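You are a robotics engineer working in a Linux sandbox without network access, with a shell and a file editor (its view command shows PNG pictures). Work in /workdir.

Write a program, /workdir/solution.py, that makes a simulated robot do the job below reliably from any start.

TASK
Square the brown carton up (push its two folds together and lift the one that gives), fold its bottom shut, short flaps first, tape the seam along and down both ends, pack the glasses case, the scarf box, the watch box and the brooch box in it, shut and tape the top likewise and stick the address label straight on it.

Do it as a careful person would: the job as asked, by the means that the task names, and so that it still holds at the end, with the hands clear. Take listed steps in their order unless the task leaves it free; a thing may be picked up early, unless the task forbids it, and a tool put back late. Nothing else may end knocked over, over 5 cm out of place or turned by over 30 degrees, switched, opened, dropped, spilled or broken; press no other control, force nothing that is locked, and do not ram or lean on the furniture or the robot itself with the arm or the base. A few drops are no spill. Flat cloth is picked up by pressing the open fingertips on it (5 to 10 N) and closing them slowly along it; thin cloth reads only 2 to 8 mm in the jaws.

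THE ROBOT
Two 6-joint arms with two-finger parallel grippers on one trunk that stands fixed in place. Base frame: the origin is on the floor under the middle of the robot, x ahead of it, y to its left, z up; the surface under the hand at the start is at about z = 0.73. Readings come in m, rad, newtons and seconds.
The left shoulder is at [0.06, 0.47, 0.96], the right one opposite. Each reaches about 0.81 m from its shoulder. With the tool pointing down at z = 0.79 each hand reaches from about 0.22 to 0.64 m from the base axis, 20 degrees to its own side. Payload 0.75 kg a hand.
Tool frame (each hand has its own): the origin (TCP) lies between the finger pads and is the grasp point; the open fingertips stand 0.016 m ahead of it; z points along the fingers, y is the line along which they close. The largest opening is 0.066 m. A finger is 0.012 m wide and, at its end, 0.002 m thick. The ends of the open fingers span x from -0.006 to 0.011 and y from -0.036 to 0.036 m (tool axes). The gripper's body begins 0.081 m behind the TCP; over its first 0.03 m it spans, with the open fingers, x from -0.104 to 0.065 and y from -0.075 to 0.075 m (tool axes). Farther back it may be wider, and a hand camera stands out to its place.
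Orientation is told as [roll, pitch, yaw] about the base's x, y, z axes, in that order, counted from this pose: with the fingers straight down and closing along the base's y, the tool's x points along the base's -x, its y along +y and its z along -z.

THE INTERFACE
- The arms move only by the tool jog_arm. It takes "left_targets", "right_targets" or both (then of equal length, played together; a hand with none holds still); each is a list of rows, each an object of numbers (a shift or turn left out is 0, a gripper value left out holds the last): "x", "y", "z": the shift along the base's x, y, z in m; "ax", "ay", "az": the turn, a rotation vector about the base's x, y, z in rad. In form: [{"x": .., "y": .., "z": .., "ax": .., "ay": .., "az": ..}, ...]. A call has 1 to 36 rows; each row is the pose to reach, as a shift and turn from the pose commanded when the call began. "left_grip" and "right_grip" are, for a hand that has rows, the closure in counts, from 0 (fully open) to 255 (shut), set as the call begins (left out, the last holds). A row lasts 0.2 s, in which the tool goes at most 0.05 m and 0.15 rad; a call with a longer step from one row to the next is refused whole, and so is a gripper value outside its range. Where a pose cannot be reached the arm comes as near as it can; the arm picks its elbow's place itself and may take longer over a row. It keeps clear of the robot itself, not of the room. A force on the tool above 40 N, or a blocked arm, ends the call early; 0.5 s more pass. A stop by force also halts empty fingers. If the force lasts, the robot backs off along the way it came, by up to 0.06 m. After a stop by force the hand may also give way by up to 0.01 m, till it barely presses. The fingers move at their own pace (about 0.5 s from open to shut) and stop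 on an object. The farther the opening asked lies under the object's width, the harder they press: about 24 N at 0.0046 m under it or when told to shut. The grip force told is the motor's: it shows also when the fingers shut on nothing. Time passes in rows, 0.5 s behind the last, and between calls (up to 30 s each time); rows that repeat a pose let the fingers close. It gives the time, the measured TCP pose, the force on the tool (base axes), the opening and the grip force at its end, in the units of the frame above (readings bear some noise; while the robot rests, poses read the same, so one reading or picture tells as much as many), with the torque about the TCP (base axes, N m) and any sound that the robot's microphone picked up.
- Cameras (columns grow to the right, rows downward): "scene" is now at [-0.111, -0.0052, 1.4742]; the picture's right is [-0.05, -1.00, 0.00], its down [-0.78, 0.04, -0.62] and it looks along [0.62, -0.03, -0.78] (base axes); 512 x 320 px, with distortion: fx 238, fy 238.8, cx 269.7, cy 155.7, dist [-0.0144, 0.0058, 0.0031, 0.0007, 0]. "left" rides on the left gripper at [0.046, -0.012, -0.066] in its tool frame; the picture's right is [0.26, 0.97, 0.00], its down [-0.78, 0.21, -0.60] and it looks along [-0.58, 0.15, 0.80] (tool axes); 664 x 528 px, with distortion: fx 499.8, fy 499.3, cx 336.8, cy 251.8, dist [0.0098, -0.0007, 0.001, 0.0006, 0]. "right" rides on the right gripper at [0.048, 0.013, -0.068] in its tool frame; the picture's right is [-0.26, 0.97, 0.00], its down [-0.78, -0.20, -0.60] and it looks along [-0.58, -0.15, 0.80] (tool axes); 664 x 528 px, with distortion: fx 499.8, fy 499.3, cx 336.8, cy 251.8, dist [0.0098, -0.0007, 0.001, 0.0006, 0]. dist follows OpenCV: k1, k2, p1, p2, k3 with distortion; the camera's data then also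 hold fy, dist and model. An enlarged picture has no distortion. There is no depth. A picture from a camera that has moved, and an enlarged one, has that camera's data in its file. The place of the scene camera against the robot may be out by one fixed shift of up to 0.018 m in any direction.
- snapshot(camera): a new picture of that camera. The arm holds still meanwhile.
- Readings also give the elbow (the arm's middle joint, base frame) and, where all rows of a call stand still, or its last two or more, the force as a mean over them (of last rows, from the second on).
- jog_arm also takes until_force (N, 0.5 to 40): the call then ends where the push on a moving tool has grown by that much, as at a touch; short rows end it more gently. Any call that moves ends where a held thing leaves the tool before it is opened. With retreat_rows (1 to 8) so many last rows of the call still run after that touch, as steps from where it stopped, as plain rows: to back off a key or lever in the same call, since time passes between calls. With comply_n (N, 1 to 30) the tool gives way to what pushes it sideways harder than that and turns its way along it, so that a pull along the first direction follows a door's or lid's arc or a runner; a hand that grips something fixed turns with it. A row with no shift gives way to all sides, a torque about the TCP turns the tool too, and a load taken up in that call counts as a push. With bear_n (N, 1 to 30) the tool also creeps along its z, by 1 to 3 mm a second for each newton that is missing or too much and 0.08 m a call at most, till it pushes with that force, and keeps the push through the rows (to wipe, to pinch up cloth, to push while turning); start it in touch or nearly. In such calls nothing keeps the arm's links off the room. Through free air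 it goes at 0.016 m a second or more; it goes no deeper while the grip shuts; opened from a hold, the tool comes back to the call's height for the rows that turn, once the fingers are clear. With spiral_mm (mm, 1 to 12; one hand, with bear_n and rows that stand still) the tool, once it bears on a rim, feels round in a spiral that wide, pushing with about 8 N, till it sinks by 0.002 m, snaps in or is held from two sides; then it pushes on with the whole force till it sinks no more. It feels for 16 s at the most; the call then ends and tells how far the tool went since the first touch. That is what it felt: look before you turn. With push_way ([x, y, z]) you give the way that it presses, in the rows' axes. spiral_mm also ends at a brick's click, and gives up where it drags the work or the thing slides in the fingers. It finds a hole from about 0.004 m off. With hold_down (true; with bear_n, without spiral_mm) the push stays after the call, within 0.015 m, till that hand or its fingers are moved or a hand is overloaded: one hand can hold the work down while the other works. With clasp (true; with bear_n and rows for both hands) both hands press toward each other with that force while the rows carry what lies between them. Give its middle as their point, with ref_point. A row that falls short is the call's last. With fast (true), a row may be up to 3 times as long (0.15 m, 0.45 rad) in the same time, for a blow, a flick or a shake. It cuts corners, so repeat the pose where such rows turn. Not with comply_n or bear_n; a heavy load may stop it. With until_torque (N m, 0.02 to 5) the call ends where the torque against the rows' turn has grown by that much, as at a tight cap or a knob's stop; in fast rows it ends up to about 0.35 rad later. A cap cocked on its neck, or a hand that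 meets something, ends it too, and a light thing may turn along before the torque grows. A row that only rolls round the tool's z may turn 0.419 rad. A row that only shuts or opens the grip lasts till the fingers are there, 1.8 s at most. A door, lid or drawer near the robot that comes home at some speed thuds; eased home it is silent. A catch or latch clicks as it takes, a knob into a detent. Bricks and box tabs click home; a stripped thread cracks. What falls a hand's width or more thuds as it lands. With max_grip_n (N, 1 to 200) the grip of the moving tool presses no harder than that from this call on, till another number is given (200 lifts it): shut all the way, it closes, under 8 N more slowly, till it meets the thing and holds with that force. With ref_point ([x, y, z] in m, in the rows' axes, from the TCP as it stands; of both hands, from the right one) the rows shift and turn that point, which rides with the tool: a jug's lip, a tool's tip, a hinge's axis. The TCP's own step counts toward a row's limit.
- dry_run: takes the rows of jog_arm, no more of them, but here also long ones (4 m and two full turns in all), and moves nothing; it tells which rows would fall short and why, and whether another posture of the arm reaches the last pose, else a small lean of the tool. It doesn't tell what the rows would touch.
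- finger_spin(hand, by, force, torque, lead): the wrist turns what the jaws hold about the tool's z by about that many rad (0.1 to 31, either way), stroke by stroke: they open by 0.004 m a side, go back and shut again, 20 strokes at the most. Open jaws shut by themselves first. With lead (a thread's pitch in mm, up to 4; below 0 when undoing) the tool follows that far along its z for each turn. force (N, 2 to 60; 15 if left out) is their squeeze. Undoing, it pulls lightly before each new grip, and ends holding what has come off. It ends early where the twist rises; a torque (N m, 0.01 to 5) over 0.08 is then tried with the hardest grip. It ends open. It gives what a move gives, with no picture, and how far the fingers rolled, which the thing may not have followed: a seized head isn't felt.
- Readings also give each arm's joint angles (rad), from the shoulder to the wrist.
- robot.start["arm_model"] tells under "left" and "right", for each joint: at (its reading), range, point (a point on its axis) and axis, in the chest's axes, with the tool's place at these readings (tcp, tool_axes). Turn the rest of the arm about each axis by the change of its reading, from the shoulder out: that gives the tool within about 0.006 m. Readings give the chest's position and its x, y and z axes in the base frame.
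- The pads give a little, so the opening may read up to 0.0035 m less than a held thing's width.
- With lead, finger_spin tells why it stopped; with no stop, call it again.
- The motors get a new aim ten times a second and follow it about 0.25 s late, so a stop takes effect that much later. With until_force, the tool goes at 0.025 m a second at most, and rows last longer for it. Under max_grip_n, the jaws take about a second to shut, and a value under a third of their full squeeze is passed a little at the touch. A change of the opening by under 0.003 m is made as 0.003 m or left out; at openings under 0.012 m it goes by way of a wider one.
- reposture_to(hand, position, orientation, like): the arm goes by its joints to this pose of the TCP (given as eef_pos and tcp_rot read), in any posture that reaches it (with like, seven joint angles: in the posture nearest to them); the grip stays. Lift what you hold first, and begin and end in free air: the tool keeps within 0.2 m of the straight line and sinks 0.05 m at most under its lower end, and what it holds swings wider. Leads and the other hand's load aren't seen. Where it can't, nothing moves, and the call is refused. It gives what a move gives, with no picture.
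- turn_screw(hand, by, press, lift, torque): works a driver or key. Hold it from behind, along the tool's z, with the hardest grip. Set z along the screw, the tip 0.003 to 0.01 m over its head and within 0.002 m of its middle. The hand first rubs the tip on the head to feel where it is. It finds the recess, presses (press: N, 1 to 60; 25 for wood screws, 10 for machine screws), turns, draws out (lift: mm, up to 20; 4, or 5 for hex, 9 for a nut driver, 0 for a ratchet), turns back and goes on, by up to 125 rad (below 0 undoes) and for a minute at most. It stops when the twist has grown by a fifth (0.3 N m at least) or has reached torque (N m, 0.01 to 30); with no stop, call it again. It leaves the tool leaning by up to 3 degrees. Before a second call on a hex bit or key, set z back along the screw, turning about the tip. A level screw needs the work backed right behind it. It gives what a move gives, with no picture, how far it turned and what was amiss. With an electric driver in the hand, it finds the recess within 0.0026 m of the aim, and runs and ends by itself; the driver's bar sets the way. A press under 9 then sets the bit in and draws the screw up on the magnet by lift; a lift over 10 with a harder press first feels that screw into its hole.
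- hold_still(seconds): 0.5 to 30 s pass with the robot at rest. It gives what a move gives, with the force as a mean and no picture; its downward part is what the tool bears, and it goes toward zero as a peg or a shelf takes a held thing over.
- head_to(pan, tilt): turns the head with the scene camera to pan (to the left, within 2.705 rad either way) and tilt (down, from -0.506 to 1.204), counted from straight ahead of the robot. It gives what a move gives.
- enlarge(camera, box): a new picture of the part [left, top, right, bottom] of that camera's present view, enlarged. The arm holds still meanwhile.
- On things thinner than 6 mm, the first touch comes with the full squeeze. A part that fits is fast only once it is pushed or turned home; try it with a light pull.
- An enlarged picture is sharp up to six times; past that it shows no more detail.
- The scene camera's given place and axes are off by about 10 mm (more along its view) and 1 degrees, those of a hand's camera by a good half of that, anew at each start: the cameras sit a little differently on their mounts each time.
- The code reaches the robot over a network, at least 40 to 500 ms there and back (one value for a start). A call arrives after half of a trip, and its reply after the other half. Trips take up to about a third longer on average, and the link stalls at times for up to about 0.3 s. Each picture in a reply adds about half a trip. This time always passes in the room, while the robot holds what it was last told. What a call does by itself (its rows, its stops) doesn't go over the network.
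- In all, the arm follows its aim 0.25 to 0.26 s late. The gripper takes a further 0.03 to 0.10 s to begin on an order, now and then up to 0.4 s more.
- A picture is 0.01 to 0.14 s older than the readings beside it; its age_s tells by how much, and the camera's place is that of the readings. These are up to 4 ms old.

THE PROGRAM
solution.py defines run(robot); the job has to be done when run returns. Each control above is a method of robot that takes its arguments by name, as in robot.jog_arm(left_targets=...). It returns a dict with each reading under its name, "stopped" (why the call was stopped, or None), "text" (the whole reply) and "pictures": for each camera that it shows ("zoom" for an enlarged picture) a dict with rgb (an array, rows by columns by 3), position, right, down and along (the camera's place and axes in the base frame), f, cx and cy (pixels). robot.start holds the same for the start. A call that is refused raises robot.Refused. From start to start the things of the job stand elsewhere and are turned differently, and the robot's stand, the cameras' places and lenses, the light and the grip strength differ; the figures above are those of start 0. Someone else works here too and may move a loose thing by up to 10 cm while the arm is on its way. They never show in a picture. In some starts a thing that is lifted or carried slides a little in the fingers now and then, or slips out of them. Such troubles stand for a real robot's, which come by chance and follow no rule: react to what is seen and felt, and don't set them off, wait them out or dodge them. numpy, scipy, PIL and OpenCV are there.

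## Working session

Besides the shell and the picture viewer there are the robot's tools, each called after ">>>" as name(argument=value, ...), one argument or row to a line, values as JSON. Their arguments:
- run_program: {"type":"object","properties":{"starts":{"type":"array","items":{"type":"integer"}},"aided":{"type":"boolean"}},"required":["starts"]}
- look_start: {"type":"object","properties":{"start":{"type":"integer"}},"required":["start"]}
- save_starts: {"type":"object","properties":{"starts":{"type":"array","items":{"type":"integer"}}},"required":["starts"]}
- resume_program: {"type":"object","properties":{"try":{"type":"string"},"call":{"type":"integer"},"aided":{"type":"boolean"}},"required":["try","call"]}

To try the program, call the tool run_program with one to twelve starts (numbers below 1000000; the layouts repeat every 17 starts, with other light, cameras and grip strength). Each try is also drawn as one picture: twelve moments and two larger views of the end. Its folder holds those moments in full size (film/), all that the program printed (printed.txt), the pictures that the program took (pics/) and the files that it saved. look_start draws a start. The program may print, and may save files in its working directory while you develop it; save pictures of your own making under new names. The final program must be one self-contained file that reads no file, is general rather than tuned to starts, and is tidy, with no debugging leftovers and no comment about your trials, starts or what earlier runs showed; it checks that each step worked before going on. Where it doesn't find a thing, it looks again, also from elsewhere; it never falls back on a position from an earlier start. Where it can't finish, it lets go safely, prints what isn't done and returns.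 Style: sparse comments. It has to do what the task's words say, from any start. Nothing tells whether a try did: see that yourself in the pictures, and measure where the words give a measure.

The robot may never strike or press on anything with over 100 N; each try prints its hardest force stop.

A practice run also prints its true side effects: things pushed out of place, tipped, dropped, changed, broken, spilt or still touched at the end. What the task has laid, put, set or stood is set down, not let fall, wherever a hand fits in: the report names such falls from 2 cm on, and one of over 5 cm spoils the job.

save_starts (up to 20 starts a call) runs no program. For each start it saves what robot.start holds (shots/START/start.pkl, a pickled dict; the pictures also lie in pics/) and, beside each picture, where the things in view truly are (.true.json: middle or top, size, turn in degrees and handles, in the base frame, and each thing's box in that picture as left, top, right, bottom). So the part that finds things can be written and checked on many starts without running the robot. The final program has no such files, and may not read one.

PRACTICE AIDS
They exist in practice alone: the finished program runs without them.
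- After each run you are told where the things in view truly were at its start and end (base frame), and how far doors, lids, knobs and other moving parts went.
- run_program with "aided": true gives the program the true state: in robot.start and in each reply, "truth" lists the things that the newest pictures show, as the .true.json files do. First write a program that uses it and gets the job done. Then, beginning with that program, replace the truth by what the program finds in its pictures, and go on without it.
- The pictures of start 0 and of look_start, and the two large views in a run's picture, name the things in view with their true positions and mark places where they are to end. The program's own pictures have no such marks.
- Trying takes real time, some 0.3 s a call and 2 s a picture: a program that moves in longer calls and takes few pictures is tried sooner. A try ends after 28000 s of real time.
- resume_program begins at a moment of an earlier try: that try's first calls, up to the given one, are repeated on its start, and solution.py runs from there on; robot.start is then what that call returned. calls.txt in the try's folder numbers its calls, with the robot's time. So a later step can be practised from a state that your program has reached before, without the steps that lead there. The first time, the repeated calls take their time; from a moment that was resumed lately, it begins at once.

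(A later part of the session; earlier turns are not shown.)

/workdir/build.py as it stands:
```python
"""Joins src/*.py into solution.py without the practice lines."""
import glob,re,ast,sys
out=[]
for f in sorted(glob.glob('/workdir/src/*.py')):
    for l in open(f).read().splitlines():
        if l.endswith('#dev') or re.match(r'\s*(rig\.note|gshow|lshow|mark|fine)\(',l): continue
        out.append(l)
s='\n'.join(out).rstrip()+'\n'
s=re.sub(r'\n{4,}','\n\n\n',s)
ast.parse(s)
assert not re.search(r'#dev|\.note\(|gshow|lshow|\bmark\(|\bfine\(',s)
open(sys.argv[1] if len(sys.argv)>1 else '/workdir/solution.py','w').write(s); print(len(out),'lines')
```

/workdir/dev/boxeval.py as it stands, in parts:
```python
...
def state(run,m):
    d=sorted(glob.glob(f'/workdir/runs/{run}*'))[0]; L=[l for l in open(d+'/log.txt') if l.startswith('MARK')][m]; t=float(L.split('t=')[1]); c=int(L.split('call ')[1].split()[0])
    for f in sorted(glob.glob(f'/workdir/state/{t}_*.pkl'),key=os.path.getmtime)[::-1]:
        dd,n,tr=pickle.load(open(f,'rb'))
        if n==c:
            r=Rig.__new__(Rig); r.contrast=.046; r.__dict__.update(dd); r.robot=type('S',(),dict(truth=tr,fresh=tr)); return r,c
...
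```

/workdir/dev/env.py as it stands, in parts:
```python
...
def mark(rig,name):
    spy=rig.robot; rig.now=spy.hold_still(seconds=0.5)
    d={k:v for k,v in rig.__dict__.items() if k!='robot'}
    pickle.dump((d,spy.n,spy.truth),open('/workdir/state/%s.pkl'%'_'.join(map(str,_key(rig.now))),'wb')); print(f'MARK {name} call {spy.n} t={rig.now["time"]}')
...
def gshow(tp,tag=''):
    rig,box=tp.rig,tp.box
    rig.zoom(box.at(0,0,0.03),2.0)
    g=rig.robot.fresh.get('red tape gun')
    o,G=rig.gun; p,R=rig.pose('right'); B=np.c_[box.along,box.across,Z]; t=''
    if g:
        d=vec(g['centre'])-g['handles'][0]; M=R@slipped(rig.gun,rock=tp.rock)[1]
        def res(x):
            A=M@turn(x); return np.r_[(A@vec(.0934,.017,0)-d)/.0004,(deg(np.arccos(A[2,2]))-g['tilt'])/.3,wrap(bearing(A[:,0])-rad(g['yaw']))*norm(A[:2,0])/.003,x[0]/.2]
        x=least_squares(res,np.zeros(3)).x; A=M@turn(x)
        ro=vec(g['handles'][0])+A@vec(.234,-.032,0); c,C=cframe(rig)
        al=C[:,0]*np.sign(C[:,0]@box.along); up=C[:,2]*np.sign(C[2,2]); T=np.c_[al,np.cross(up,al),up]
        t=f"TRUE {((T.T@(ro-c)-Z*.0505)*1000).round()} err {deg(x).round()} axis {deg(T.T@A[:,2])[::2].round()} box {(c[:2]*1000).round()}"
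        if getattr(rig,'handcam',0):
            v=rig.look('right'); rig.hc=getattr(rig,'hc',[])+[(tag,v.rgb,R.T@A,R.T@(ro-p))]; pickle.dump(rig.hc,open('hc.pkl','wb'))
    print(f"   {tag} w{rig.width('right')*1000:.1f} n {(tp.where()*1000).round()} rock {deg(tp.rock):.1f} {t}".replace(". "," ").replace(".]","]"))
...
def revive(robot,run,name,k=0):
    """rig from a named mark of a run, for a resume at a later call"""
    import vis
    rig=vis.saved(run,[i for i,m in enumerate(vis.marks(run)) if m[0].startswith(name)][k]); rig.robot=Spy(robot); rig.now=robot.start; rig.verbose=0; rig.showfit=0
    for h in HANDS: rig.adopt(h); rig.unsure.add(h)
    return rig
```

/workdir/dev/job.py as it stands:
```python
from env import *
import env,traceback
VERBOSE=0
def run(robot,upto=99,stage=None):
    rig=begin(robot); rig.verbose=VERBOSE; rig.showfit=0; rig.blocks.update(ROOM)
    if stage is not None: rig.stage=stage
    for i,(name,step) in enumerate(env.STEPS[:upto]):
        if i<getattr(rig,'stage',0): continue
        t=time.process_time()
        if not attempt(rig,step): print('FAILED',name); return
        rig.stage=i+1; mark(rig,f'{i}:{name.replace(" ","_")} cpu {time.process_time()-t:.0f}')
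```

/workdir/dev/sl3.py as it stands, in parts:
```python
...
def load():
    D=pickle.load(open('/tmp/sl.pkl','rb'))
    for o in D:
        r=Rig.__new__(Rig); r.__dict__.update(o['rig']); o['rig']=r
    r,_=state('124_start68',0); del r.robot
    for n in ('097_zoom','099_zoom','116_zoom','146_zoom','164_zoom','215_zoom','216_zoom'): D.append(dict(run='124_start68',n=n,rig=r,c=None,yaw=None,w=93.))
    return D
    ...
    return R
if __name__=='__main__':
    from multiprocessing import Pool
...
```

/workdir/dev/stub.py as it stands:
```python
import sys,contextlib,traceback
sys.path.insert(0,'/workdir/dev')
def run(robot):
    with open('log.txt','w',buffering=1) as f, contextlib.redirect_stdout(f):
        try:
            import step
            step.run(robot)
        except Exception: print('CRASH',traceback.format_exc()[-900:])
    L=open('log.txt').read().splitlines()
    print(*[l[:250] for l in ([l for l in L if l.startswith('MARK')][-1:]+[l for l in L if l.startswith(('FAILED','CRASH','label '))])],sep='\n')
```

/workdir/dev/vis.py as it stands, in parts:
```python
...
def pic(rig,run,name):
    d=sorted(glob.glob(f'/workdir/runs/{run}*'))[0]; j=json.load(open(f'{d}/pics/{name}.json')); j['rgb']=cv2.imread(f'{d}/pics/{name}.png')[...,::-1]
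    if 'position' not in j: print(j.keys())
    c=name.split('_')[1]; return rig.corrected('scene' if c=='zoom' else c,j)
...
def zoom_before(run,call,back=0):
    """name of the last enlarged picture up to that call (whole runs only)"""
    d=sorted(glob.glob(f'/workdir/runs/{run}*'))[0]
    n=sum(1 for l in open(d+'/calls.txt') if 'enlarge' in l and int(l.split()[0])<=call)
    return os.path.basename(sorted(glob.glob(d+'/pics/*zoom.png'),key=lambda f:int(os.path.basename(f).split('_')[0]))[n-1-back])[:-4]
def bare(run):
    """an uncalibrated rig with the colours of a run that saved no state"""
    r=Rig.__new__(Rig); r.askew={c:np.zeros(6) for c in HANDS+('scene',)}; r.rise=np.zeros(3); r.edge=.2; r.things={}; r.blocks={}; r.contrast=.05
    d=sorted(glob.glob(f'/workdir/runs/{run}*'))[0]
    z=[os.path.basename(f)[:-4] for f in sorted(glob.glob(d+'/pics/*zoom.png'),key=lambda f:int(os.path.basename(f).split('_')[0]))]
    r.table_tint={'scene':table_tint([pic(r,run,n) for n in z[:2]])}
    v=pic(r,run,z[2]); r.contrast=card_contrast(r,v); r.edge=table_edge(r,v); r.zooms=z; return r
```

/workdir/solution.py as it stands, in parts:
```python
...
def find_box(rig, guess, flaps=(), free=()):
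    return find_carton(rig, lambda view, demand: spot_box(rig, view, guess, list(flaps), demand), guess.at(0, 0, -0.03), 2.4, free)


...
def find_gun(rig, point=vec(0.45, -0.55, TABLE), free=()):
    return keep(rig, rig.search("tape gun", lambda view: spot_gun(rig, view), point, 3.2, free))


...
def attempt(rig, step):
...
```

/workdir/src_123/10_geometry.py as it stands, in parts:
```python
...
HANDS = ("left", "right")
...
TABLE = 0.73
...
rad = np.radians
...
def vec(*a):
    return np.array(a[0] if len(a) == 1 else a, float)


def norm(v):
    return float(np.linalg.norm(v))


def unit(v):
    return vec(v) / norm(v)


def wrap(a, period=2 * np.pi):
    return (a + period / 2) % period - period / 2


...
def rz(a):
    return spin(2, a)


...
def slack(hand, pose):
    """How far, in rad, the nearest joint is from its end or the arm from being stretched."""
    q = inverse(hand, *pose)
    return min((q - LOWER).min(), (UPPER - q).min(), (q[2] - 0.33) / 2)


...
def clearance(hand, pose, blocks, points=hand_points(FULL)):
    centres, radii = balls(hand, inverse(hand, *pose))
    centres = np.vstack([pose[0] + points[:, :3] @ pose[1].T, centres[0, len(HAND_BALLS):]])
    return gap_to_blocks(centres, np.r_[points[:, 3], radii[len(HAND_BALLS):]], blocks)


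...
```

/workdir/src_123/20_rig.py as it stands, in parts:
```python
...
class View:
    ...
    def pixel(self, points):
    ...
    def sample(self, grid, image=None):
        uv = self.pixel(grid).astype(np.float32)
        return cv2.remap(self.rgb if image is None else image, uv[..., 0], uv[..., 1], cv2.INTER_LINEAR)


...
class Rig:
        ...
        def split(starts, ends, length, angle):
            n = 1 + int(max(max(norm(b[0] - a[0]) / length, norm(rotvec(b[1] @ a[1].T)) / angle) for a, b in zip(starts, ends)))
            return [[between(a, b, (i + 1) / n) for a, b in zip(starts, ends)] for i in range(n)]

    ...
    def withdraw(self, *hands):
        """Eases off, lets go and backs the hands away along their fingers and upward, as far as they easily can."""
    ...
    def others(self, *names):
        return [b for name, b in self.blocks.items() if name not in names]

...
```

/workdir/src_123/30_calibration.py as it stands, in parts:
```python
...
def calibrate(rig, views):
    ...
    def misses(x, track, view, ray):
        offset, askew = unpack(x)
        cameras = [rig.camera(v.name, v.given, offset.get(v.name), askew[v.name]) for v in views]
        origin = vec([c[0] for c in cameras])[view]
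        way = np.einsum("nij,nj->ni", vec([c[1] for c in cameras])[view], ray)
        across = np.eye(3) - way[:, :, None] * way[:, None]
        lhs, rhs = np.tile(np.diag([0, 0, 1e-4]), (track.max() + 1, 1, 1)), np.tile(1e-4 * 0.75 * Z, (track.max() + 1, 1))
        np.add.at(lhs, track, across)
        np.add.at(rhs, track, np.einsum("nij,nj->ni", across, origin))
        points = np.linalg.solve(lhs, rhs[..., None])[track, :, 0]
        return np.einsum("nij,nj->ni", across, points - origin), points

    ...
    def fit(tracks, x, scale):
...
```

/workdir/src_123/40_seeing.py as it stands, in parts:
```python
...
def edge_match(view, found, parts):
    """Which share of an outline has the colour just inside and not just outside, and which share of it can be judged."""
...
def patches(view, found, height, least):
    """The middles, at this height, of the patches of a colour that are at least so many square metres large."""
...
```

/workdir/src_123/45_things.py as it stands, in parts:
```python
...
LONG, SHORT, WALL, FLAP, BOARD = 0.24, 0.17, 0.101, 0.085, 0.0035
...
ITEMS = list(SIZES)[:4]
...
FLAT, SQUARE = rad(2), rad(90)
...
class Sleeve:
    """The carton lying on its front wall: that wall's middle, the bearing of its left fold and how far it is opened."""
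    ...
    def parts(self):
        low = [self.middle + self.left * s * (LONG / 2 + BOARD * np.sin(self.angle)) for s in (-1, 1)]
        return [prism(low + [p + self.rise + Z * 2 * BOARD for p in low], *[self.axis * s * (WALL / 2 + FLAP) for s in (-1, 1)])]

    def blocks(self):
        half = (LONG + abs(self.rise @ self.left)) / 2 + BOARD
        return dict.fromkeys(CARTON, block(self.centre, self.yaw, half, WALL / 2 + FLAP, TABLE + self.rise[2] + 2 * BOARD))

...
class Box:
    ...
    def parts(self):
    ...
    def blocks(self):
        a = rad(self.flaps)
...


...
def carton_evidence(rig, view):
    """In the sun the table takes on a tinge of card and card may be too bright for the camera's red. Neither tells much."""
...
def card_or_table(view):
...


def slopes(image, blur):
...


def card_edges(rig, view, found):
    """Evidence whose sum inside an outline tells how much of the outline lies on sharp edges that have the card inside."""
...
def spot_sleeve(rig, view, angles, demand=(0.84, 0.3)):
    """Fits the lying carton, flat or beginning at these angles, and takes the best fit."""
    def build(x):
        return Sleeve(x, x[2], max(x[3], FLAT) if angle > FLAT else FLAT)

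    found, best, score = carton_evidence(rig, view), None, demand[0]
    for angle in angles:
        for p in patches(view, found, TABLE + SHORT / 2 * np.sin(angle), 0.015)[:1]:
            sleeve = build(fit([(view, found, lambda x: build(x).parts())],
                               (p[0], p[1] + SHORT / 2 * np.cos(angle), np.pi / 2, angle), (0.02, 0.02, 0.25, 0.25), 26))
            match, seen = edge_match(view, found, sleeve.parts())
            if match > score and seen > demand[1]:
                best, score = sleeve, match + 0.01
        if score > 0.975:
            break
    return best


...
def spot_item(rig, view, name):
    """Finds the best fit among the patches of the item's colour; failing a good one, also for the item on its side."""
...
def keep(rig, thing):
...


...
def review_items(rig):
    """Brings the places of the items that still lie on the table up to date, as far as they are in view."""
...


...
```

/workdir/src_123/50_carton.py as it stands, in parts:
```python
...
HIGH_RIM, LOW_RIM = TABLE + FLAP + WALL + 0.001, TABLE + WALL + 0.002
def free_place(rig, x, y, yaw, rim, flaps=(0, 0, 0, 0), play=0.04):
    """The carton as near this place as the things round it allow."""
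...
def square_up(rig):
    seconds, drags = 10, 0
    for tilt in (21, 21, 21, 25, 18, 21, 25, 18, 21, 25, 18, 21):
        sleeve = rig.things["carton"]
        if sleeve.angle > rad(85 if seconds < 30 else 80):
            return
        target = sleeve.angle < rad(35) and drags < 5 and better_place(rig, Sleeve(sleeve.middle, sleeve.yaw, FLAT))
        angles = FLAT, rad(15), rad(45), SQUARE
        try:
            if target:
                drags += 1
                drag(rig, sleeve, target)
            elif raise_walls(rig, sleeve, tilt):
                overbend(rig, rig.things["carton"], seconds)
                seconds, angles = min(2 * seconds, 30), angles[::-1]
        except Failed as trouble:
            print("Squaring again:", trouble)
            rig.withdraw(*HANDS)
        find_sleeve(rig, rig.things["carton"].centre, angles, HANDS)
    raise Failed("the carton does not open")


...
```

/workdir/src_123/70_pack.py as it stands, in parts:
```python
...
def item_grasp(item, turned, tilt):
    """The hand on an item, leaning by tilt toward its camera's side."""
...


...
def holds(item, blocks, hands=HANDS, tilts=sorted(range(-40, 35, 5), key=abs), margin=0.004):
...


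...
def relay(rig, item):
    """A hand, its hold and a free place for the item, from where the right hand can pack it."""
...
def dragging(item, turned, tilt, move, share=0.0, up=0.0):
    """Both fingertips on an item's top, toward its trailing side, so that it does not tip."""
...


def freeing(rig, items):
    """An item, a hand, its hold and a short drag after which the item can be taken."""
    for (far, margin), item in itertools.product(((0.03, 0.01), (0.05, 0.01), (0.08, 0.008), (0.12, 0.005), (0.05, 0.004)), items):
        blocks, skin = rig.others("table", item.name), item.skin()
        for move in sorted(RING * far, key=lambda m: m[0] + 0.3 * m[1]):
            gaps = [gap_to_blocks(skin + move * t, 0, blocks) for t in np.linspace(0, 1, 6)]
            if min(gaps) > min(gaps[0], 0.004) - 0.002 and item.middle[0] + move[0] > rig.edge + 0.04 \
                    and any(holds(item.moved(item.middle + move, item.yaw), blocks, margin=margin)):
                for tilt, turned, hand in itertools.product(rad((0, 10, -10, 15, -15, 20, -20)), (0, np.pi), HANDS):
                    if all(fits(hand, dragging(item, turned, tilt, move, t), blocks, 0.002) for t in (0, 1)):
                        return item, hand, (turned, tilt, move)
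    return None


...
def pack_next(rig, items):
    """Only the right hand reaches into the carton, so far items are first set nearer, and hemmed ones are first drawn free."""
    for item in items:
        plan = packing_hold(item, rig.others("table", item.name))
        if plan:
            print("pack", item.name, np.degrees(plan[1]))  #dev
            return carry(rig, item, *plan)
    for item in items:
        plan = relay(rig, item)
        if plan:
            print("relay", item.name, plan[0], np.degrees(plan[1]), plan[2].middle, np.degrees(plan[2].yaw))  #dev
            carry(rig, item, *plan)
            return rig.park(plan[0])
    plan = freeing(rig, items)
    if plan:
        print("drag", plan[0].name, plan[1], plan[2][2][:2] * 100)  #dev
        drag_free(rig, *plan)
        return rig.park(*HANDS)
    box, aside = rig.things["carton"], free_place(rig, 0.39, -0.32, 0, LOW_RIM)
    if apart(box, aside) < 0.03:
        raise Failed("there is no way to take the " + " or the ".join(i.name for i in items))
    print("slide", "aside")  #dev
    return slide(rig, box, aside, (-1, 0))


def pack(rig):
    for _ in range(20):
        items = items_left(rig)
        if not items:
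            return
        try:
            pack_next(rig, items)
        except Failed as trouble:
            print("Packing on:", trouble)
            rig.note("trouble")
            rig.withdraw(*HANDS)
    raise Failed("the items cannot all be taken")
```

```bash
cd /workdir; cat > dev/sl4.py <<'E'
from sl3 import *
def best_lines(view, lines):
    steps = slopes(np.log(view.rgb.mean(2) + 20), 0.8) * (card_or_table(view) > 0.3)[..., None]
    worth = 0
    for ends in np.moveaxis(lines, 1, 0):
        right, down = unit(np.diff(view.pixel(ends.mean(0)), axis=0)[0])
        across = cv2.GaussianBlur(np.clip(abs(steps @ (right, -down)) / 0.03 - 0.3, 0, 1).astype(np.float32), (0, 0), 1.2)
        worth += view.sample(np.linspace(ends[:, 0], ends[:, 1], int(norm(ends[0, 1] - ends[0, 0]) / 0.005), axis=1), across).sum(1)
    return worth.argmax()
def wire(x):
    """corners [trial, side, end, level]; x = top's middle, yaw, angle"""
    R=rz(x[:,2]); a=x[:,3]; o=np.zeros(len(x))
    C={}
    for s in (-1,1):
        for e in (-1,1):
            for low in (0,1):
                p=np.c_[s*(LONG/2+BOARD)+low*SHORT*np.cos(a),o+e*(WALL/2+FLAP),TABLE+(1-low)*(SHORT*np.sin(a)+2*BOARD)+low*BOARD/2]
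                C[s,e,low]=np.c_[x[:,:2],o]+np.einsum('nij,nj->ni',R,p)
    return C
TOP=[((1,1,0),(1,-1,0)),((-1,1,0),(-1,-1,0)),((1,1,0),(-1,1,0)),((1,-1,0),(-1,-1,0))]
NEAR=[((1,1,0),(1,1,1)),((-1,1,0),(-1,1,1))]; FOOT=[((1,1,1),(1,-1,1))]; BASE=[((1,1,1),(-1,1,1))]; FAR=[((1,-1,0),(1,-1,1))]
def lines(x,L):
    C=wire(x); return np.stack([np.stack([C[a],C[b]],1) for a,b in L],1)
def on(view,s,L):
    top=s.middle+s.rise; x=vec(top[0],top[1],s.yaw,SQUARE)
    X=x+np.mgrid[-8:9,-8:9,-16:17,0:1].reshape(4,-1).T*(.002,.002,.015,0); x=X[best_lines(view,lines(X,TOP))]
    X=x+np.mgrid[-3:4,-3:4,-3:4,-20:16].reshape(4,-1).T*(.0015,.0015,.01,rad(1)); x=X[best_lines(view,lines(X,TOP+L))]
    t=Sleeve(x,x[2],x[3]); return Sleeve(t.middle-t.rise,x[2],x[3])
def one(o):
    r=o['rig']; v=pic(r,o['run'],o['n']); f=carton_evidence(r,v); s=spot_sleeve(r,v,(SQUARE,),(0.4,0.1)); R=[]
    for t in (s,on(v,s,NEAR),on(v,s,NEAR+BASE),on(v,s,NEAR+BASE+FOOT+FAR)):
        c,y=(t.centre*0,np.pi/2) if o['c'] is None else (o['c'],o['yaw'])
        R.append([*((t.centre-c)[:2]*1000),deg(wrap(t.yaw-y,np.pi)),deg(t.angle)-o['w'],edge_match(v,f,t.parts())[0]*100])
    return R
if __name__=='__main__':
    from multiprocessing import Pool
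    D=load(); R=vec(Pool(2).map(one,D)); np.set_printoptions(precision=1); print(len(D),'mean',R[:-7].mean(0))
    print('rms',np.sqrt((R[:-7]**2).mean(0))); print('max',abs(R[:-7]).max(0))
    for o,r in zip(D,R):
        if o['c'] is None or abs(r[:,3]).max()>4: print(o['run'],o['n'][:3],*[x.round().astype(int) for x in r])
E
cd dev; time python sl4.py
```

```text
61 mean [[-1.4 -1.1 -0.7  1.7 96.4]
 [ 0.1  1.4 -0.5 -0.4 91.3]
 [-0.4  0.5 -0.5  0.2 91.8]
 [-0.5  6.1 -0.5 -3.6 92.7]]
rms [[ 3.8  5.3  1.2  3.  96.4]
 [ 4.8 13.2  1.   8.3 91.6]
 [ 4.6 11.5  1.   7.4 92.1]
 [ 4.2  8.7  1.   5.9 92.8]]
max [[15.1 19.   2.5 13.6 99.8]
 [17.3 33.8  2.8 19.9 99.5]
 [12.3 29.4  2.3 18.  99.5]
 [12.4 20.5  2.3 13.1 99.4]]
104_start0 108 [-4  3  0  2 97] [-5  5  0 -1 91] [  0 -11   0   9  80] [-2 -7  0  6 81]
104_start1 088 [ 0 -4 -1  1 94] [  1 -19  -1  10  89] [  0 -16  -1   8  90] [ 0  8 -1 -8 88]
104_start10 098 [ 3 -2 -1  2 98] [ -1 -16   0  12  89] [ -1 -16   0  12  89] [-2 11  0 -6 92]
104_start11 114 [ -1 -17  -2   2  97] [  4 -34  -3  12  91] [  3 -15  -2   0  98] [ 2 -5 -2 -8 90]
104_start4 094 [-15  -2  -1   2  99] [ -6  23   0 -17  79] [-11 -19   0  12  92] [-10  13   0 -10  92]
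104_start8 227 [-2 -2 -1  4 97] [  2 -12   0  10  95] [  2 -12   0  10  95] [ 0  4  0 -1 97]
105_start14 094 [ -5  -2  -1   1 100] [  3  27  -1 -20  78] [ -5  -1  -1   0 100] [ -1  15  -1 -12  91]
105_start15 087 [-2 -5 -3  1 93] [  3  16  -2 -14  80] [-1 -5 -2  0 93] [-1  1 -2 -4 92]
105_start18 086 [-7 -2 -2  1 96] [-7 -1 -2  0 96] [-7 -1 -2  0 96] [-8  6 -2 -5 92]
105_start19 095 [-3  5  0 -1 97] [-1  3  0  0 98] [ 2 -7  0  7 94] [-1  7  0 -3 96]
105_start21 112 [-4 -4 -2  1 99] [ -1 -12  -2   5  96] [-1 -2 -2 -2 99] [  1  11  -2 -11  95]
105_start22 108 [-8  7  2  1 97] [-8  8  2  1 97] [-8  7  2  2 97] [-9 17  2 -6 91]
110_start27 101 [ 2 -1 -2  2 90] [-2  3  0  0 91] [  2 -16   0  12  86] [ 0  6  1 -2 89]
110_start28 112 [-3 -8 -1  0 96] [-3 -4 -1 -1 94] [-4 -3 -1 -2 93] [-3  5 -1 -7 88]
110_start29 105 [ -1 -19  -1  14  95] [ 17 -18  -1  12  80] [ 12  26   0 -17  69] [10  2 -1 -1 83]
110_start31 097 [-2 -3 -1  1 99] [  0 -22  -1  12  89] [-2 -4 -1  0 99] [ -1  10  -2 -10  91]
110_start35 088 [ 1 -4 -2  2 90] [  6  23  -1 -18  75] [-1 -2 -1  0 89] [ 0  7 -1 -6 85]
113_start36 164 [  4 -13  -1  12  96] [  5 -12  -1  11  96] [  5 -12  -1  11  96] [  5 -10   0  10  96]
113_start37 095 [-4  1  1  1 97] [ 0  2  0  0 99] [  5  27   0 -18  74] [ 1  8  0 -4 94]
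113_start38 099 [-1 -2 -1  1 99] [-1 -2 -2  0 99] [-1 -2 -2  0 99] [  3  17  -2 -13  91]
113_start39 097 [-5 -6 -1  1 99] [-5 -4 -1  0 99] [-5 -4 -1  0 99] [-5  3 -1 -5 93]
113_start40 095 [-1 -1 -1  3 97] [  7  29  -1 -18  75] [  7  29  -1 -18  76] [ 3  9 -1 -4 94]
113_start44 096 [ 0 -9 -2  7 91] [  3  26   0 -17  72] [  3  26   0 -17  72] [-2 10  0 -6 89]
113_start45 097 [-2 -4 -3  2 98] [-1 -3 -2  1 99] [-1 -3 -2  1 99] [ 0 11 -2 -9 91]
113_start46 119 [-3 -1 -1  1 96] [11  1  0  0 89] [11  1  0  0 89] [11  8  0 -5 86]
117_start55 097 [ -2   1  -1   1 100] [  2 -16   0  12  91] [ 0 -7  0  7 96] [  4  21   0 -12  93]
119_start22 097 [ 2 -2 -1  2 99] [ -3 -15   0  11  90] [ -3  23   0 -15  73] [-5  7  0 -4 95]
119_start23 133 [-2  1 -1  3 98] [  6  29   0 -18  77] [  6  29   0 -18  77] [ 2 12  0 -6 92]
119_start48 095 [-1  0  0  1 98] [  5  25   0 -17  82] [  0 -15   0  10  94] [  2  16   0 -11  93]
119_start50 095 [ 1  2  0  0 98] [ 1  5  0 -1 98] [  5 -14   0  11  95] [ 2  8  0 -3 96]
119_start55 097 [ -3   0  -1   2 100] [  2 -15   0  11  92] [ 1 -9  0  8 95] [  3  19   0 -11  94]
124_start68 097 [ 351 -145    7  -16   91] [ 350 -167    8   -1   90] [ 350 -167    8   -1   90] [ 352 -170    8    1   91]
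124_start68 099 [ 352 -142    7  -20   91] [ 349 -164    8   -3   87] [ 350 -167    8   -1   89] [ 351 -168    8    1   91]
124_start68 116 [ 351 -152    7  -15   90] [ 351 -171    8   -2   93] [ 351 -171    8   -2   93] [ 351 -173    8   -1   93]
124_start68 146 [ 361 -167    6  -22   84] [ 357 -188    9   -4   90] [ 357 -188    9   -4   90] [ 357 -189    8   -3   91]
124_start68 164 [ 365 -181    7  -21   82] [ 362 -201    9   -3   88] [ 362 -201    9   -3   88] [ 363 -204    9   -1   90]
124_start68 215 [ 381 -227   21  -26   65] [ 376 -231   11   -7   77] [ 376 -233   11   -6   76] [ 383 -259   11   12   67]
124_start68 216 [ 379 -230   21  -21   67] [ 377 -233   10   -4   81] [ 378 -234   10   -3   81] [ 378 -237    9   -1   81]
real	0m46.690s
user	1m13.225s
sys	0m14.994s
```

```bash
cd /workdir; grep -n "SQUARE" src/*.py | cut -c1-160; cat > dev/sl5.py <<'E'
from sl3 import *
def fixed(r,v,f,mode):
    a=rad(93); b=lambda x:Sleeve(x,x[2],a); sh=lambda x:b(x).parts()
    p=patches(v,f,TABLE+SHORT/2,0.015)[0]
    x=fit([(v,f,sh)],(p[0],p[1],np.pi/2),(.02,.02,.25),26)
    if mode: x=fit([(v,mode*f+8*card_edges(r,v,f),sh)],x,(.008,.008,.08),18)
    return b(x)
def one(o):
    r=o['rig']; v=pic(r,o['run'],o['n']); f=carton_evidence(r,v); s=spot_sleeve(r,v,(rad(75),),(0.4,0.1)); R=[]
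    for t in (s,fixed(r,v,f,0),fixed(r,v,f,1),fixed(r,v,f,.3)):
        c,y=(t.centre*0,np.pi/2) if o['c'] is None else (o['c'],o['yaw'])
        R.append([*((t.centre-c)[:2]*1000),deg(wrap(t.yaw-y,np.pi)),deg(t.angle)-o['w'],edge_match(v,f,t.parts())[0]*100])
    return R
if __name__=='__main__':
    from multiprocessing import Pool
    D=load(); R=vec(Pool(2).map(one,D)); np.set_printoptions(precision=1); print(len(D),'mean',R[:-7].mean(0))
    print('rms',np.sqrt((R[:-7]**2).mean(0))); print('max',abs(R[:-7]).max(0)); print('drop',np.sort(R[:,0,4]-R[:,3,4])[-12:],np.sort(R[:,0,4]-R[:,2,4])[-12:])
    for o,r in zip(D,R):
        if o['c'] is None or abs(r[:,3]).max()>4 or abs(r[:,:2]).max()>9: print(o['run'],o['n'][:3],*[x.round().astype(int) for x in r])
E
cd dev; time python sl5.py
```

```text
src/45_things.py:10:FLAT, SQUARE = rad(2), rad(90)
src/45_things.py:388:    sleeve = find_sleeve(rig, vec(0.43, -0.22, TABLE), (FLAT, SQUARE), HANDS)
src/45_things.py:393:    things = [keep(rig, t) for t in things] + [find_sleeve(rig, sleeve.centre, (FLAT, SQUARE), HANDS), find_gun(rig, free=HANDS)]
src/50_carton.py:160:        angles = FLAT, rad(15), rad(45), SQUARE
src/50_carton.py:224:    clasp(rig, sleeve, lambda s: find_sleeve(rig, s.centre, [SQUARE], HANDS), lying_grasp, LONG / 2 + BOARD,
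61 mean [[-1.6 -0.9 -0.8  1.6 96.4]
 [-1.7  0.8 -0.6 -0.  96.1]
 [-0.4  0.8 -0.6 -0.  96.1]
 [ 0.5  0.7 -0.6 -0.  95.3]]
rms [[ 3.7  5.1  1.2  2.6 96.5]
 [ 3.8  4.1  1.1  0.1 96.2]
 [ 4.5  3.9  1.1  0.1 96.2]
 [ 5.6  3.8  1.1  0.1 95.3]]
max [[15.  19.4  2.5 13.8 99.8]
 [15.3 15.7  2.3  0.3 99.8]
 [13.7 14.9  2.2  0.3 99.7]
 [14.4 14.9  2.2  0.3 99.6]]
drop [ 1.3  1.3  1.5  2.8  3.2  3.4  4.   4.   4.6  5.6 11.6 13. ] [0.5 0.6 0.7 1.2 1.3 1.4 1.5 1.9 2.3 2.4 2.9 5. ]
104_start11 114 [ -1 -17  -2   2  97] [ -1 -16  -2   0  97] [  5 -15  -2   0  97] [  6 -15  -2   0  97]
104_start4 094 [-15  -4  -1   3  98] [-15  -1  -1   0  99] [-14  -1  -1   0  99] [-14  -1  -1   0  99]
104_start8 227 [-3 -4 -1  5 97] [-2  5  0  0 97] [ 0  4  1  0 97] [ 0  4  1  0 97]
105_start22 108 [-8  7  2  1 97] [-7  8  2  0 97] [-7  9  2  0 97] [-8  9  2  0 97]
105_start23 116 [12  5  1  1 97] [12  6  1  0 96] [13  7  2  0 95] [13  7  2  0 95]
110_start29 105 [ -2 -19   0  14  95] [-5  3  1  0 96] [-3  3  0  0 97] [ 5  2 -1  0 90]
113_start37 095 [-2 -5 -1  4 97] [-4  2  1  0 97] [ 2  2  0  0 98] [ 5  2  0  0 96]
113_start44 096 [ 0 -7 -2  5 91] [-1  1 -1  0 93] [-1  1 -1  0 92] [-1  1 -1  0 92]
113_start46 119 [-3 -1 -1  1 96] [-2  1  0  0 95] [ 9  0  0  0 91] [10  0  0  0 91]
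117_start50 095 [ 2  1  0  0 98] [ 2  1  0  0 98] [12  1  0  0 96] [14  1 -1  0 95]
117_start55 097 [ -2   1  -1   1 100] [ -1   2   0   0 100] [  0   3   0   0 100] [13  1  0  0 87]
119_start50 095 [ 1  2  0  0 98] [ 1  1  0  0 98] [12  1  0  0 96] [14  1 -1  0 95]
119_start55 097 [ -3   0  -1   2 100] [ -2   2   0   0 100] [  0   2   0   0 100] [13  1  0  0 88]
124_start68 097 [ 351 -145    7  -16   91] [ 350 -165    8    0   91] [ 350 -167    7    0   91] [ 351 -167    7    0   91]
124_start68 099 [ 352 -141    7  -20   91] [ 350 -165    8    0   90] [ 350 -167    7    0   90] [ 350 -167    7    0   90]
124_start68 116 [ 351 -153    7  -15   90] [ 352 -171    8    0   94] [ 352 -172    8    0   94] [ 352 -172    8    0   94]
124_start68 146 [ 361 -167    6  -21   84] [ 359 -189    8    0   91] [ 359 -189    8    0   91] [ 359 -189    8    0   91]
124_start68 164 [ 365 -181    6  -21   82] [ 364 -202    9    0   90] [ 364 -202    8    0   90] [ 364 -203    8    0   91]
124_start68 215 [ 381 -226   21  -26   65] [ 378 -232   11    0   85] [ 378 -231   10    0   84] [ 378 -232    9    0   83]
124_start68 216 [ 380 -230   20  -22   67] [ 379 -231   10    0   86] [ 380 -232    9    0   86] [ 379 -232    9    0   86]
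real	0m29.957s
user	0m56.169s
sys	0m0.352s
```

```bash
cd /workdir; cat > dev/sc1.py <<'E'
from sl3 import *
r,_=state('124_start68',0); del r.robot
b=bare('123_start68'); print(b.edge)
for n in ITEMS:
    if n!='scarf box': del r.things[n], r.blocks[n]
keep(r,free_place(r,.39,-.32,0,LOW_RIM,(0,-40,0,-40)))
v=pic(r,'123_start68','1189_zoom'); it=spot_item(r,v,'scarf box'); print(it.middle,deg(it.yaw),it.size); keep(r,it)
print({k:np.round(v,3) for k,v in r.blocks.items() if k in('feeder','address label','clutter 0','back','carton','flaps')})
B=r.others('table',it.name)
print([(h,deg(t).round()) for h,t in holds(it,B)], relay(r,it), freeing(r,[it]))
for h in HANDS:
  for turned in (0,np.pi):
    print(h,turned,*[f"{t}:{min(slack(h,(item_grasp(it,turned,rad(t))[0]+Z*u,item_grasp(it,turned,rad(t))[1])) for u in (0,.07)):.2f}/{clearance(h,item_grasp(it,turned,rad(t)),B)*1000:.0f}" for t in range(-40,35,10)])
E
cd dev; python sc1.py; sed -n '/^def slack/,/^def pressing/p' ../src/10_geometry.py
```

```text
0.208
[ 0.55  -0.012  0.73 ] 85.81493537973874 (0.125, 0.052, 0.03)
{'back': array([1.912, 0.   , 0.   , 1.   , 3.   , 2.   ]), 'carton': array([ 0.39 , -0.32 ,  0.   ,  0.125,  0.09 ,  0.923]), 'flaps': array([ 0.39 , -0.32 ,  0.   ,  0.125,  0.145,  0.903]), 'address label': array([ 0.567,  0.178, -0.253,  0.061,  0.042,  0.809]), 'feeder': array([ 0.592,  0.171, -0.253,  0.06 ,  0.06 ,  0.805]), 'clutter 0': array([ 0.786, -0.218, -1.571,  0.226,  0.102,  0.99 ])}
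[] None None
left 0 -40:-0.24/9 -30:-0.20/17 -20:-0.18/29 -10:-0.16/45 0:-0.16/58 10:-0.16/42 20:-0.18/28 30:-0.20/18
left 3.141592653589793 -40:-0.22/-3 -30:-0.20/28 -20:-0.18/60 -10:-0.16/59 0:-0.16/48 10:-0.16/24 20:-0.18/-1 30:-0.20/-24
right 0 -40:-0.22/-22 -30:-0.20/-16 -20:-0.18/-10 -10:-0.16/-6 0:-0.16/-5 10:-0.16/-7 20:-0.18/-13 30:-0.06/5
right 3.141592653589793 -40:0.04/-18 -30:-0.06/5 -20:-0.18/-13 -10:-0.16/-7 0:-0.16/-5 10:-0.16/-6 20:-0.18/-10 30:-0.20/-24
def slack(hand, pose):
    """How far, in rad, the nearest joint is from its end or the arm from being stretched."""
    q = inverse(hand, *pose)
    return min((q - LOWER).min(), (UPPER - q).min(), (q[2] - 0.33) / 2)


def levers(hand, q, local):
    """How a point on the tool moves with each joint."""
    p, R = forward(hand, q + np.eye(7, 6) * 1e-5)
    points = p + R @ local
    return (points[:6] - points[6]) / 1e-5


def pressing(hand, pose, force, point):
```

```bash
cd /workdir/dev; cat >> sc1.py <<'E'
print()
mv=vec(-.03,0,0)
for h in HANDS:
  for turned in deg(0*1)+vec(-45,-25,0,25,45,135,155,180,205,225):
    o=[]
    for t in (-40,-30,-20,20,30,40):
        p,R=dragging(it,rad(turned),rad(t),mv); s=min(slack(h,(p+Z*u,R)) for u in (0,.07))
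        if s>0: o.append(f"{t}:{s:.2f}/{clearance(h,(p,R),B)*1000:.0f}")
    print(h,turned,*o)
E
python sc1.py | tail -20; sed -n '/^def tip_at/,/^def /p;/^def hand_points/,/^def gap_to/p;/^def clearance/,/^def /p' ../src/10_geometry.py
```

```text
left -45.0
left -25.0 30:0.06/48 40:0.17/40
left 0.0
left 25.0
left 45.0
left 135.0 -40:0.19/28 -30:0.09/41
left 155.0 -40:0.17/40 -30:0.06/48
left 180.0
left 205.0
left 225.0
right -45.0
right -25.0
right 0.0 40:0.01/42
right 25.0 30:0.13/56 40:0.21/45
right 45.0
right 135.0
right 155.0
right 180.0 -40:0.01/42
right 205.0 -40:0.21/45 -30:0.13/56
right 225.0 -40:0.18/25 -30:0.18/46
def tip_at(point, R):
    return point - 0.016 * R[:, 2], R


def between(a, b, t):
def hand_points(opening):
    """The hand in finer detail than its balls."""
    fingers = [(x, s * (opening / 2 + 0.001 + min(0.46 * d, 0.026)), 0.016 - d, 0.001) for d in (0, 0.012, 0.025, 0.04, 0.055, 0.065)
               for x in (-0.41 * d, 0.004, 0.009 + 0.2 * d + 0.007 * (d > 0.06)) for s in (-1, 1)]
    body = [(x, y, -0.082, 0.01) for x in (-0.012, 0.012) for y in np.linspace(-0.066, 0.066, 5)]
    return np.vstack([fingers, body, (0.054, 0, -0.085, 0.02), (-0.05, 0, -0.11, 0.025), (-0.085, 0, -0.105, 0.024), HAND_BALLS[-2:]])


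def clearance(hand, pose, blocks, points=hand_points(FULL)):
def clearance(hand, pose, blocks, points=hand_points(FULL)):
    centres, radii = balls(hand, inverse(hand, *pose))
    centres, radii = balls(hand, inverse(hand, *pose))
    centres = np.vstack([pose[0] + points[:, :3] @ pose[1].T, centres[0, len(HAND_BALLS):]])
    centres = np.vstack([pose[0] + points[:, :3] @ pose[1].T, centres[0, len(HAND_BALLS):]])
    return gap_to_blocks(centres, np.r_[points[:, 3], radii[len(HAND_BALLS):]], blocks)
    return gap_to_blocks(centres, np.r_[points[:, 3], radii[len(HAND_BALLS):]], blocks)




def gap_between(a, b):
def gap_between(a, b):
    d = np.linalg.norm(a[0][:, :, None] - b[0][:, None], axis=-1) - a[1][:, None] - b[1]
    return d.min((1, 2))


def joint_line(points, step):
    out = [points[0][None]]
        n = int(abs(b - a).max() / step) + 1
        out.append(a + (b - a) * np.arange(1, n + 1)[:, None] / n)
    return np.vstack(out)
```

```bash
cd /workdir; python - <<'E'
import re
def sub(f,a,b):
    s=open(f).read(); assert s.count(a)==1,(f,a,s.count(a)); open(f,'w').write(s.replace(a,b))
f='src/45_things.py'
sub(f,'FLAT, SQUARE = rad(2), rad(90)\n','FLAT, SQUARE = rad(2), rad(93)  # overbent walls come to rest a little past upright\n')
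sub(f,'''    """Fits the lying carton, flat or beginning at these angles, and takes the best fit."""
    def build(x):
        return Sleeve(x, x[2], max(x[3], FLAT) if angle > FLAT else FLAT)

    found, best, score = carton_evidence(rig, view), None, demand[0]
''','''    """Fits the lying carton, flat, square or beginning at other angles, and takes the best fit.

    Its shadow can pass for a leaning wall, so another angle has to fit clearly better than square."""
    def build(x):
        return Sleeve(x, x[2], angle if angle in (FLAT, SQUARE) else max(x[3], FLAT))

    found, best, score = carton_evidence(rig, view), None, 0
''')
sub(f,'''            if match > score and seen > demand[1]:
                best, score = sleeve, match + 0.01
''','''            worth = match + 0.025 * (angle == SQUARE)
            if worth > score and match > demand[0] and seen > demand[1]:
                best, score = sleeve, worth + 0.01
''')
f='src/50_carton.py'
sub(f,'angles = FLAT, rad(15), rad(45), SQUARE\n','angles = FLAT, rad(15), rad(45), rad(75), SQUARE\n')
sub(f,'''            print("Squaring again:", trouble)
            rig.withdraw(*HANDS)
''','''            print("Squaring again:", trouble)
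            rig.withdraw(*HANDS)
            review_items(rig)
''')
f='src/70_pack.py'
sub(f,'''def freeing(rig, items):
    """An item, a hand, its hold and a short drag after which the item can be taken."""
''','''def freeing(rig, items, tilts, turns):
    """An item, a hand, its hold and a short drag after which the item can be taken."""
''')
sub(f,'itertools.product(rad((0, 10, -10, 15, -15, 20, -20)), (0, np.pi), HANDS)','itertools.product(rad(tilts), rad(turns), HANDS)')
sub(f,'    plan = freeing(rig, items)\n','    plan = freeing(rig, items, (0, 10, -10, 15, -15, 20, -20), (0, 180)) or freeing(rig, items, (30, -30, 38, -38), (25, -25, 155, 205))\n')
sub(f,'''def pack(rig):
    for _ in range(20):
''','''def pack(rig):
    troubles = []
    for _ in range(20):
''')
sub(f,'''            print("Packing on:", trouble)
''','''            if troubles.count(str(trouble)) > 2:
                raise
            troubles.append(str(trouble))
            print("Packing on:", trouble)
''')
E
cat > dev/sl6.py <<'E'
from sl3 import *
def one(o):
    r=o['rig']; v=pic(r,o['run'],o['n']); R=[]
    for A in ((FLAT, rad(15), rad(45), rad(75), SQUARE)[::-1],(FLAT, rad(15), rad(45), rad(75), SQUARE)):
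        t=spot_sleeve(r,v,A); R.append(deg(t.angle) if t else 0)
    return R
if __name__=='__main__':
    from multiprocessing import Pool
    D=load(); R=Pool(2).map(one,D); print([(o['run'],o['n'],np.round(r)) for o,r in zip(D,R) if abs(vec(r)-93).max()>.1])
    # partly opened sleeves, from the notes of the aided runs
    for run in ('124_start68','119_start22','119_start48','119_start50','119_start55','119_start59'):
        r,_=state(run,0); import json
        d=f'/workdir/runs/{run}'; H=[int(l.split()[0]) for l in open(d+'/calls.txt') if 'hold_still' in l][1]
        o=[]
        for back in (3,1,0):
            t=spot_sleeve(r,pic(r,run,zoom_before(run,H,back)),(FLAT, rad(15), rad(45), rad(75), SQUARE),(.74,.2)); o.append(t and round(deg(t.angle)))
        print(run,o)
E
cd dev; python sl6.py; sed -i 's/freeing(r,\[it\])/freeing(r,[it],(30,-30,38,-38),(25,-25,155,205))/' sc1.py; python sc1.py | sed -n 4p; cd ..; python dev/seq.py 123_start68 640 800 | cut -c1-900
```

```text
[('104_start0', '108_zoom', array([93., 95.])), ('104_start10', '098_zoom', array([93., 95.])), ('104_start11', '114_zoom', array([93., 95.])), ('104_start4', '094_zoom', array([93., 96.])), ('104_start7', '153_zoom', array([93., 94.])), ('104_start8', '227_zoom', array([93., 97.])), ('104_start9', '173_zoom', array([93., 96.])), ('105_start14', '094_zoom', array([93., 94.])), ('105_start19', '095_zoom', array([93., 91.])), ('105_start21', '112_zoom', array([93., 93.])), ('105_start22', '108_zoom', array([93., 94.])), ('105_start23', '116_zoom', array([93., 94.])), ('110_start31', '097_zoom', array([93., 94.])), ('110_start32', '097_zoom', array([93., 94.])), ('110_start33', '097_zoom', array([93., 93.])), ('110_start34', '099_zoom', array([93., 95.])), ('113_start36', '164_zoom', array([93.,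 94.])), ('113_start37', '095_zoom', array([93., 94.])), ('113_start38', '099_zoom', array([93., 94.])), ('113_start39', '097_zoom', array([93., 94.])), ('113_start40', '095_zoom', array([93., 95.])), ('113_start42', '096_zoom', array([93., 93.])), ('113_start43', '165_zoom', array([93., 96.])), ('113_start45', '097_zoom', array([93., 95.])), ('117_start50', '095_zoom', array([93., 92.])), ('117_start55', '097_zoom', array([93., 94.])), ('117_start59', '112_zoom', array([93., 94.])), ('119_start22', '097_zoom', array([93., 95.])), ('119_start23', '133_zoom', array([93., 95.])), ('119_start48', '095_zoom', array([93., 94.])), ('119_start50', '095_zoom', array([93., 93.])), ('119_start55', '097_zoom', array([93., 94.])), ('119_start59', '094_zoom', array([93., 94.]))]
124_start68 [28, 73, 93]
119_start22 [24, 86, 79]
119_start48 [23, 84, None]
119_start50 [25, 86, 76]
119_start55 [27, 86, 41]
119_start59 [24, 87, 81]
[] None (<env.Item object at 0x7f5fa8313b60>, 'right', (np.float64(0.4363323129985824), np.float64(0.5235987755982988), array([-0.029, -0.008,  0.   ])))
.......[647:704]......[654:711]...s....[663:721].s.......[673:731]......[680:738].[682:740].......[690:748][691:749][692:750]RR.....[700:759]RR.....[708:767]RR.....[716:775]RR.....[724:783]RR.....[732:791]RR.....[740:799]RR.....[748:807]RR.....[756:815]RR.....[764:824]RR.....[772:832]RR.....[780:840]RR.....[788:848]RR.....R...R
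```

```bash
cd /workdir; cp dev/stub.py solution.py; cat > dev/step.py <<'E'
from env import *
import env
def run(robot):
    rig=revive(robot,'124_start68','0:')
    for n in ITEMS:
        if n!='scarf box': del rig.things[n], rig.blocks[n]
    rig.home=rig.things['tape gun']
    keep(rig,free_place(rig,.39,-.32,0,LOW_RIM,(0,-40,0,-40)))
    find_box(rig,rig.things['carton'],(1,3),HANDS); find_gun(rig,free=HANDS)
    for i,(name,step) in enumerate(env.STEPS):
        if i<8: continue
        if not attempt(rig,step): print('FAILED',name); return
        mark(rig,f'{i}:{name.replace(" ","_")}')
E
grep -n "rig.home" src/*.py | cut -c1-170
```

```text
src/60_tape.py:73:    up, down = homeward(gun, rig.home)
src/60_tape.py:84:        view = rig.zoom(rig.home.middle, 3.2)
src/60_tape.py:85:        if likeness(view, evidence(rig, view, ["red", "tape"], ["table"]), rig.home.parts(GUN_ROLL))[0] > 0.2:
src/60_tape.py:90:    keep(rig, rig.home)
src/60_tape.py:96:        p, R = gun_way(gun)[0] if handy(gun) or not rig.home else homeward(gun, rig.home)[0][0]
src/60_tape.py:114:        rig.home = rig.home or gun
src/60_tape.py:128:    way = gun_way(keep(rig, rig.home))[::-1]
src/60_tape.py:383:    rig.home = None
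```

>>> resume_program(
  try="123_start68",
  call=700,
  aided=true,
)

```text
start 68: the program ran to its end; ended at 2049 s after 309 calls; force stops 5, the hardest at 59 N; side effects: none; picture: runs/125_start68/film.png
truly, at the start (base frame, m): brown carton middle [0.343, -0.168, 0.732], turned -78.0 degrees; glasses case middle [0.329, 0.08, 0.748], turned -64.0 degrees; brown carton inside top [0.299, -0.177, 0.818], turned -78.0 degrees; scarf box middle [0.525, -0.018, 0.745], turned -105.0 degrees; watch box middle [0.261, 0.271, 0.75], turned 138.0 degrees; brooch box middle [0.442, 0.182, 0.744], turned 65.0 degrees; address label middle [0.556, 0.182, 0.805], turned -104.0 degrees; brown carton left wall middle [0.336, -0.134, 0.739], turned to 2.0 degrees (shut 90.0, open 0.0); brown carton left top flap middle [0.424, -0.115, 0.739], turned to 0.0 degrees (shut 90.0, open 0.0); brown carton front top flap middle [0.435, -0.149, 0.732], turned to 0.0 degrees (shut 90.0, open 0.0); brown carton back wall middle [0.378, -0.334, 0.742], turned to 178.0 degrees (shut 90.0, open 0.0); brown carton left bottom flap middle [0.248, -0.152, 0.739], turned to 0.0 degrees (shut 90.0, open 0.0); brown carton front bottom flap middle [0.251, -0.187, 0.732], turned to 0.0 degrees (shut 90.0, open 0.0); brown carton back top flap middle [0.47, -0.315, 0.742], turned to 0.0 degrees (shut 90.0, open 0.0); brown carton back bottom flap middle [0.286, -0.354, 0.742], turned to 0.0 degrees (shut 90.0, open 0.0); phone bridge middle [0.467, 0.295, 0.747], turned -90.0 degrees
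truly, at the end (base frame, m): brown carton middle [0.389, -0.237, 0.782], turned 160.0 degrees; glasses case middle [0.408, -0.106, 0.755], turned 154.0 degrees; scarf box middle [0.369, -0.181, 0.752], turned -22.0 degrees; watch box middle [0.478, -0.225, 0.757], turned 164.0 degrees; brooch box middle [0.506, -0.149, 0.751], turned 68.0 degrees; address label middle [0.434, -0.12, 0.835], turned -110.0 degrees; battery pack middle [0.292, 0.49, 0.753], turned -86.0 degrees; side rail middle [0.467, 0.512, 0.747], turned -90.0 degrees; side rail middle [0.467, 0.462, 0.747], turned -90.0 degrees; purple turntable middle [0.282, 0.655, 0.739], turned -90.0 degrees; light bar middle [0.467, 0.411, 0.752], turned 0.0 degrees; bar rest middle [0.467, 0.4, 0.736], turned -90.0 degrees; light bar middle [0.467, 0.359, 0.752], turned 0.0 degrees; orange t-shirt middle [0.49, -0.809, 0.76], its own corners (two of the hem, then the upper outer ends) [[0.503, -0.843, 0.737], [0.507, -0.816, 0.731], [0.575, -0.751, 0.731], [0.389, -0.837, 0.731]], the middle of its top edge [0.472, -0.765, 0.732], 21% lying open; red tape gun middle [0.493, -0.509, 0.759], turned 18.0 degrees; phone bridge middle [0.467, 0.295, 0.747], turned -90.0 degrees
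truly, parts that move: brown carton left wall turns from 90 (shut) to 0 (open) degrees: 2 at the start, 2 to 135 on the way, 91.7 at the end; brown carton left top flap turns from 90 (shut) to 0 (open) degrees: 0 at the start, 0 to 126.2 on the way, 90 at the end; brown carton front top flap turns from 90 (shut) to 0 (open) degrees: 0 at the start, -82.3 to 90.3 on the way, 90 at the end; brown carton back wall turns from 90 (shut) to 0 (open) degrees: 178 at the start, 45 to 178 on the way, 88.3 at the end; brown carton left bottom flap turns from 90 (shut) to 0 (open) degrees: 0 at the start, 0 to 145.5 on the way, 89.7 at the end; brown carton front bottom flap turns from 90 (shut) to 0 (open) degrees: 0 at the start, -1.5 to 90.3 on the way, 90 at the end; brown carton back top flap turns from 90 (shut) to 0 (open) degrees: 0 at the start, -81.1 to 90.3 on the way, 90.2 at the end; brown carton back bottom flap turns from 90 (shut) to 0 (open) degrees: 0 at the start, -1.5 to 90.3 on the way, 90 at the end
MARK 12:stick_the_label_on call 309 t=2048.8
label 0.9901328 [-3.213 -0.044  0.   ] -0.17748641193873496
```

```bash
cd /workdir; python build.py; wc -l solution.py; diff solution.py dev/solution_123.py | grep -c '^[<>]'; grep -E "drag|relay|pack |Trouble|Packing|MARK" runs/125_start68/log.txt | cut -c1-140; cat > dev/step.py <<'E'
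import job
def run(robot):
    job.run(robot)
E
```

```text
2427 lines
2427 solution.py
28
drag scarf box right [-2.898 -0.776]
dragged [19] r p=[ 0.52 -0.025 0.775] e=[ 9 -1 14] er=[ 1 -1 -0] F=[6 6 2] w=0.0564
relay scarf box right [180. -25.] [0.307 0.06  0.73 ] 0.0
pack scarf box [0. 0.]
MARK 8:pack_the_four_things call 63 t=1663.1
MARK 9:turn_it_for_taping call 76 t=1683.4
MARK 10:fold_the_top's_short_flaps call 94 t=1721.0
MARK gun call 141 t=1802.9
MARK off call 236 t=1916.6
MARK 11:shut_and_tape_the_top call 269 t=1973.8
MARK 12:stick_the_label_on call 309 t=2048.8
```

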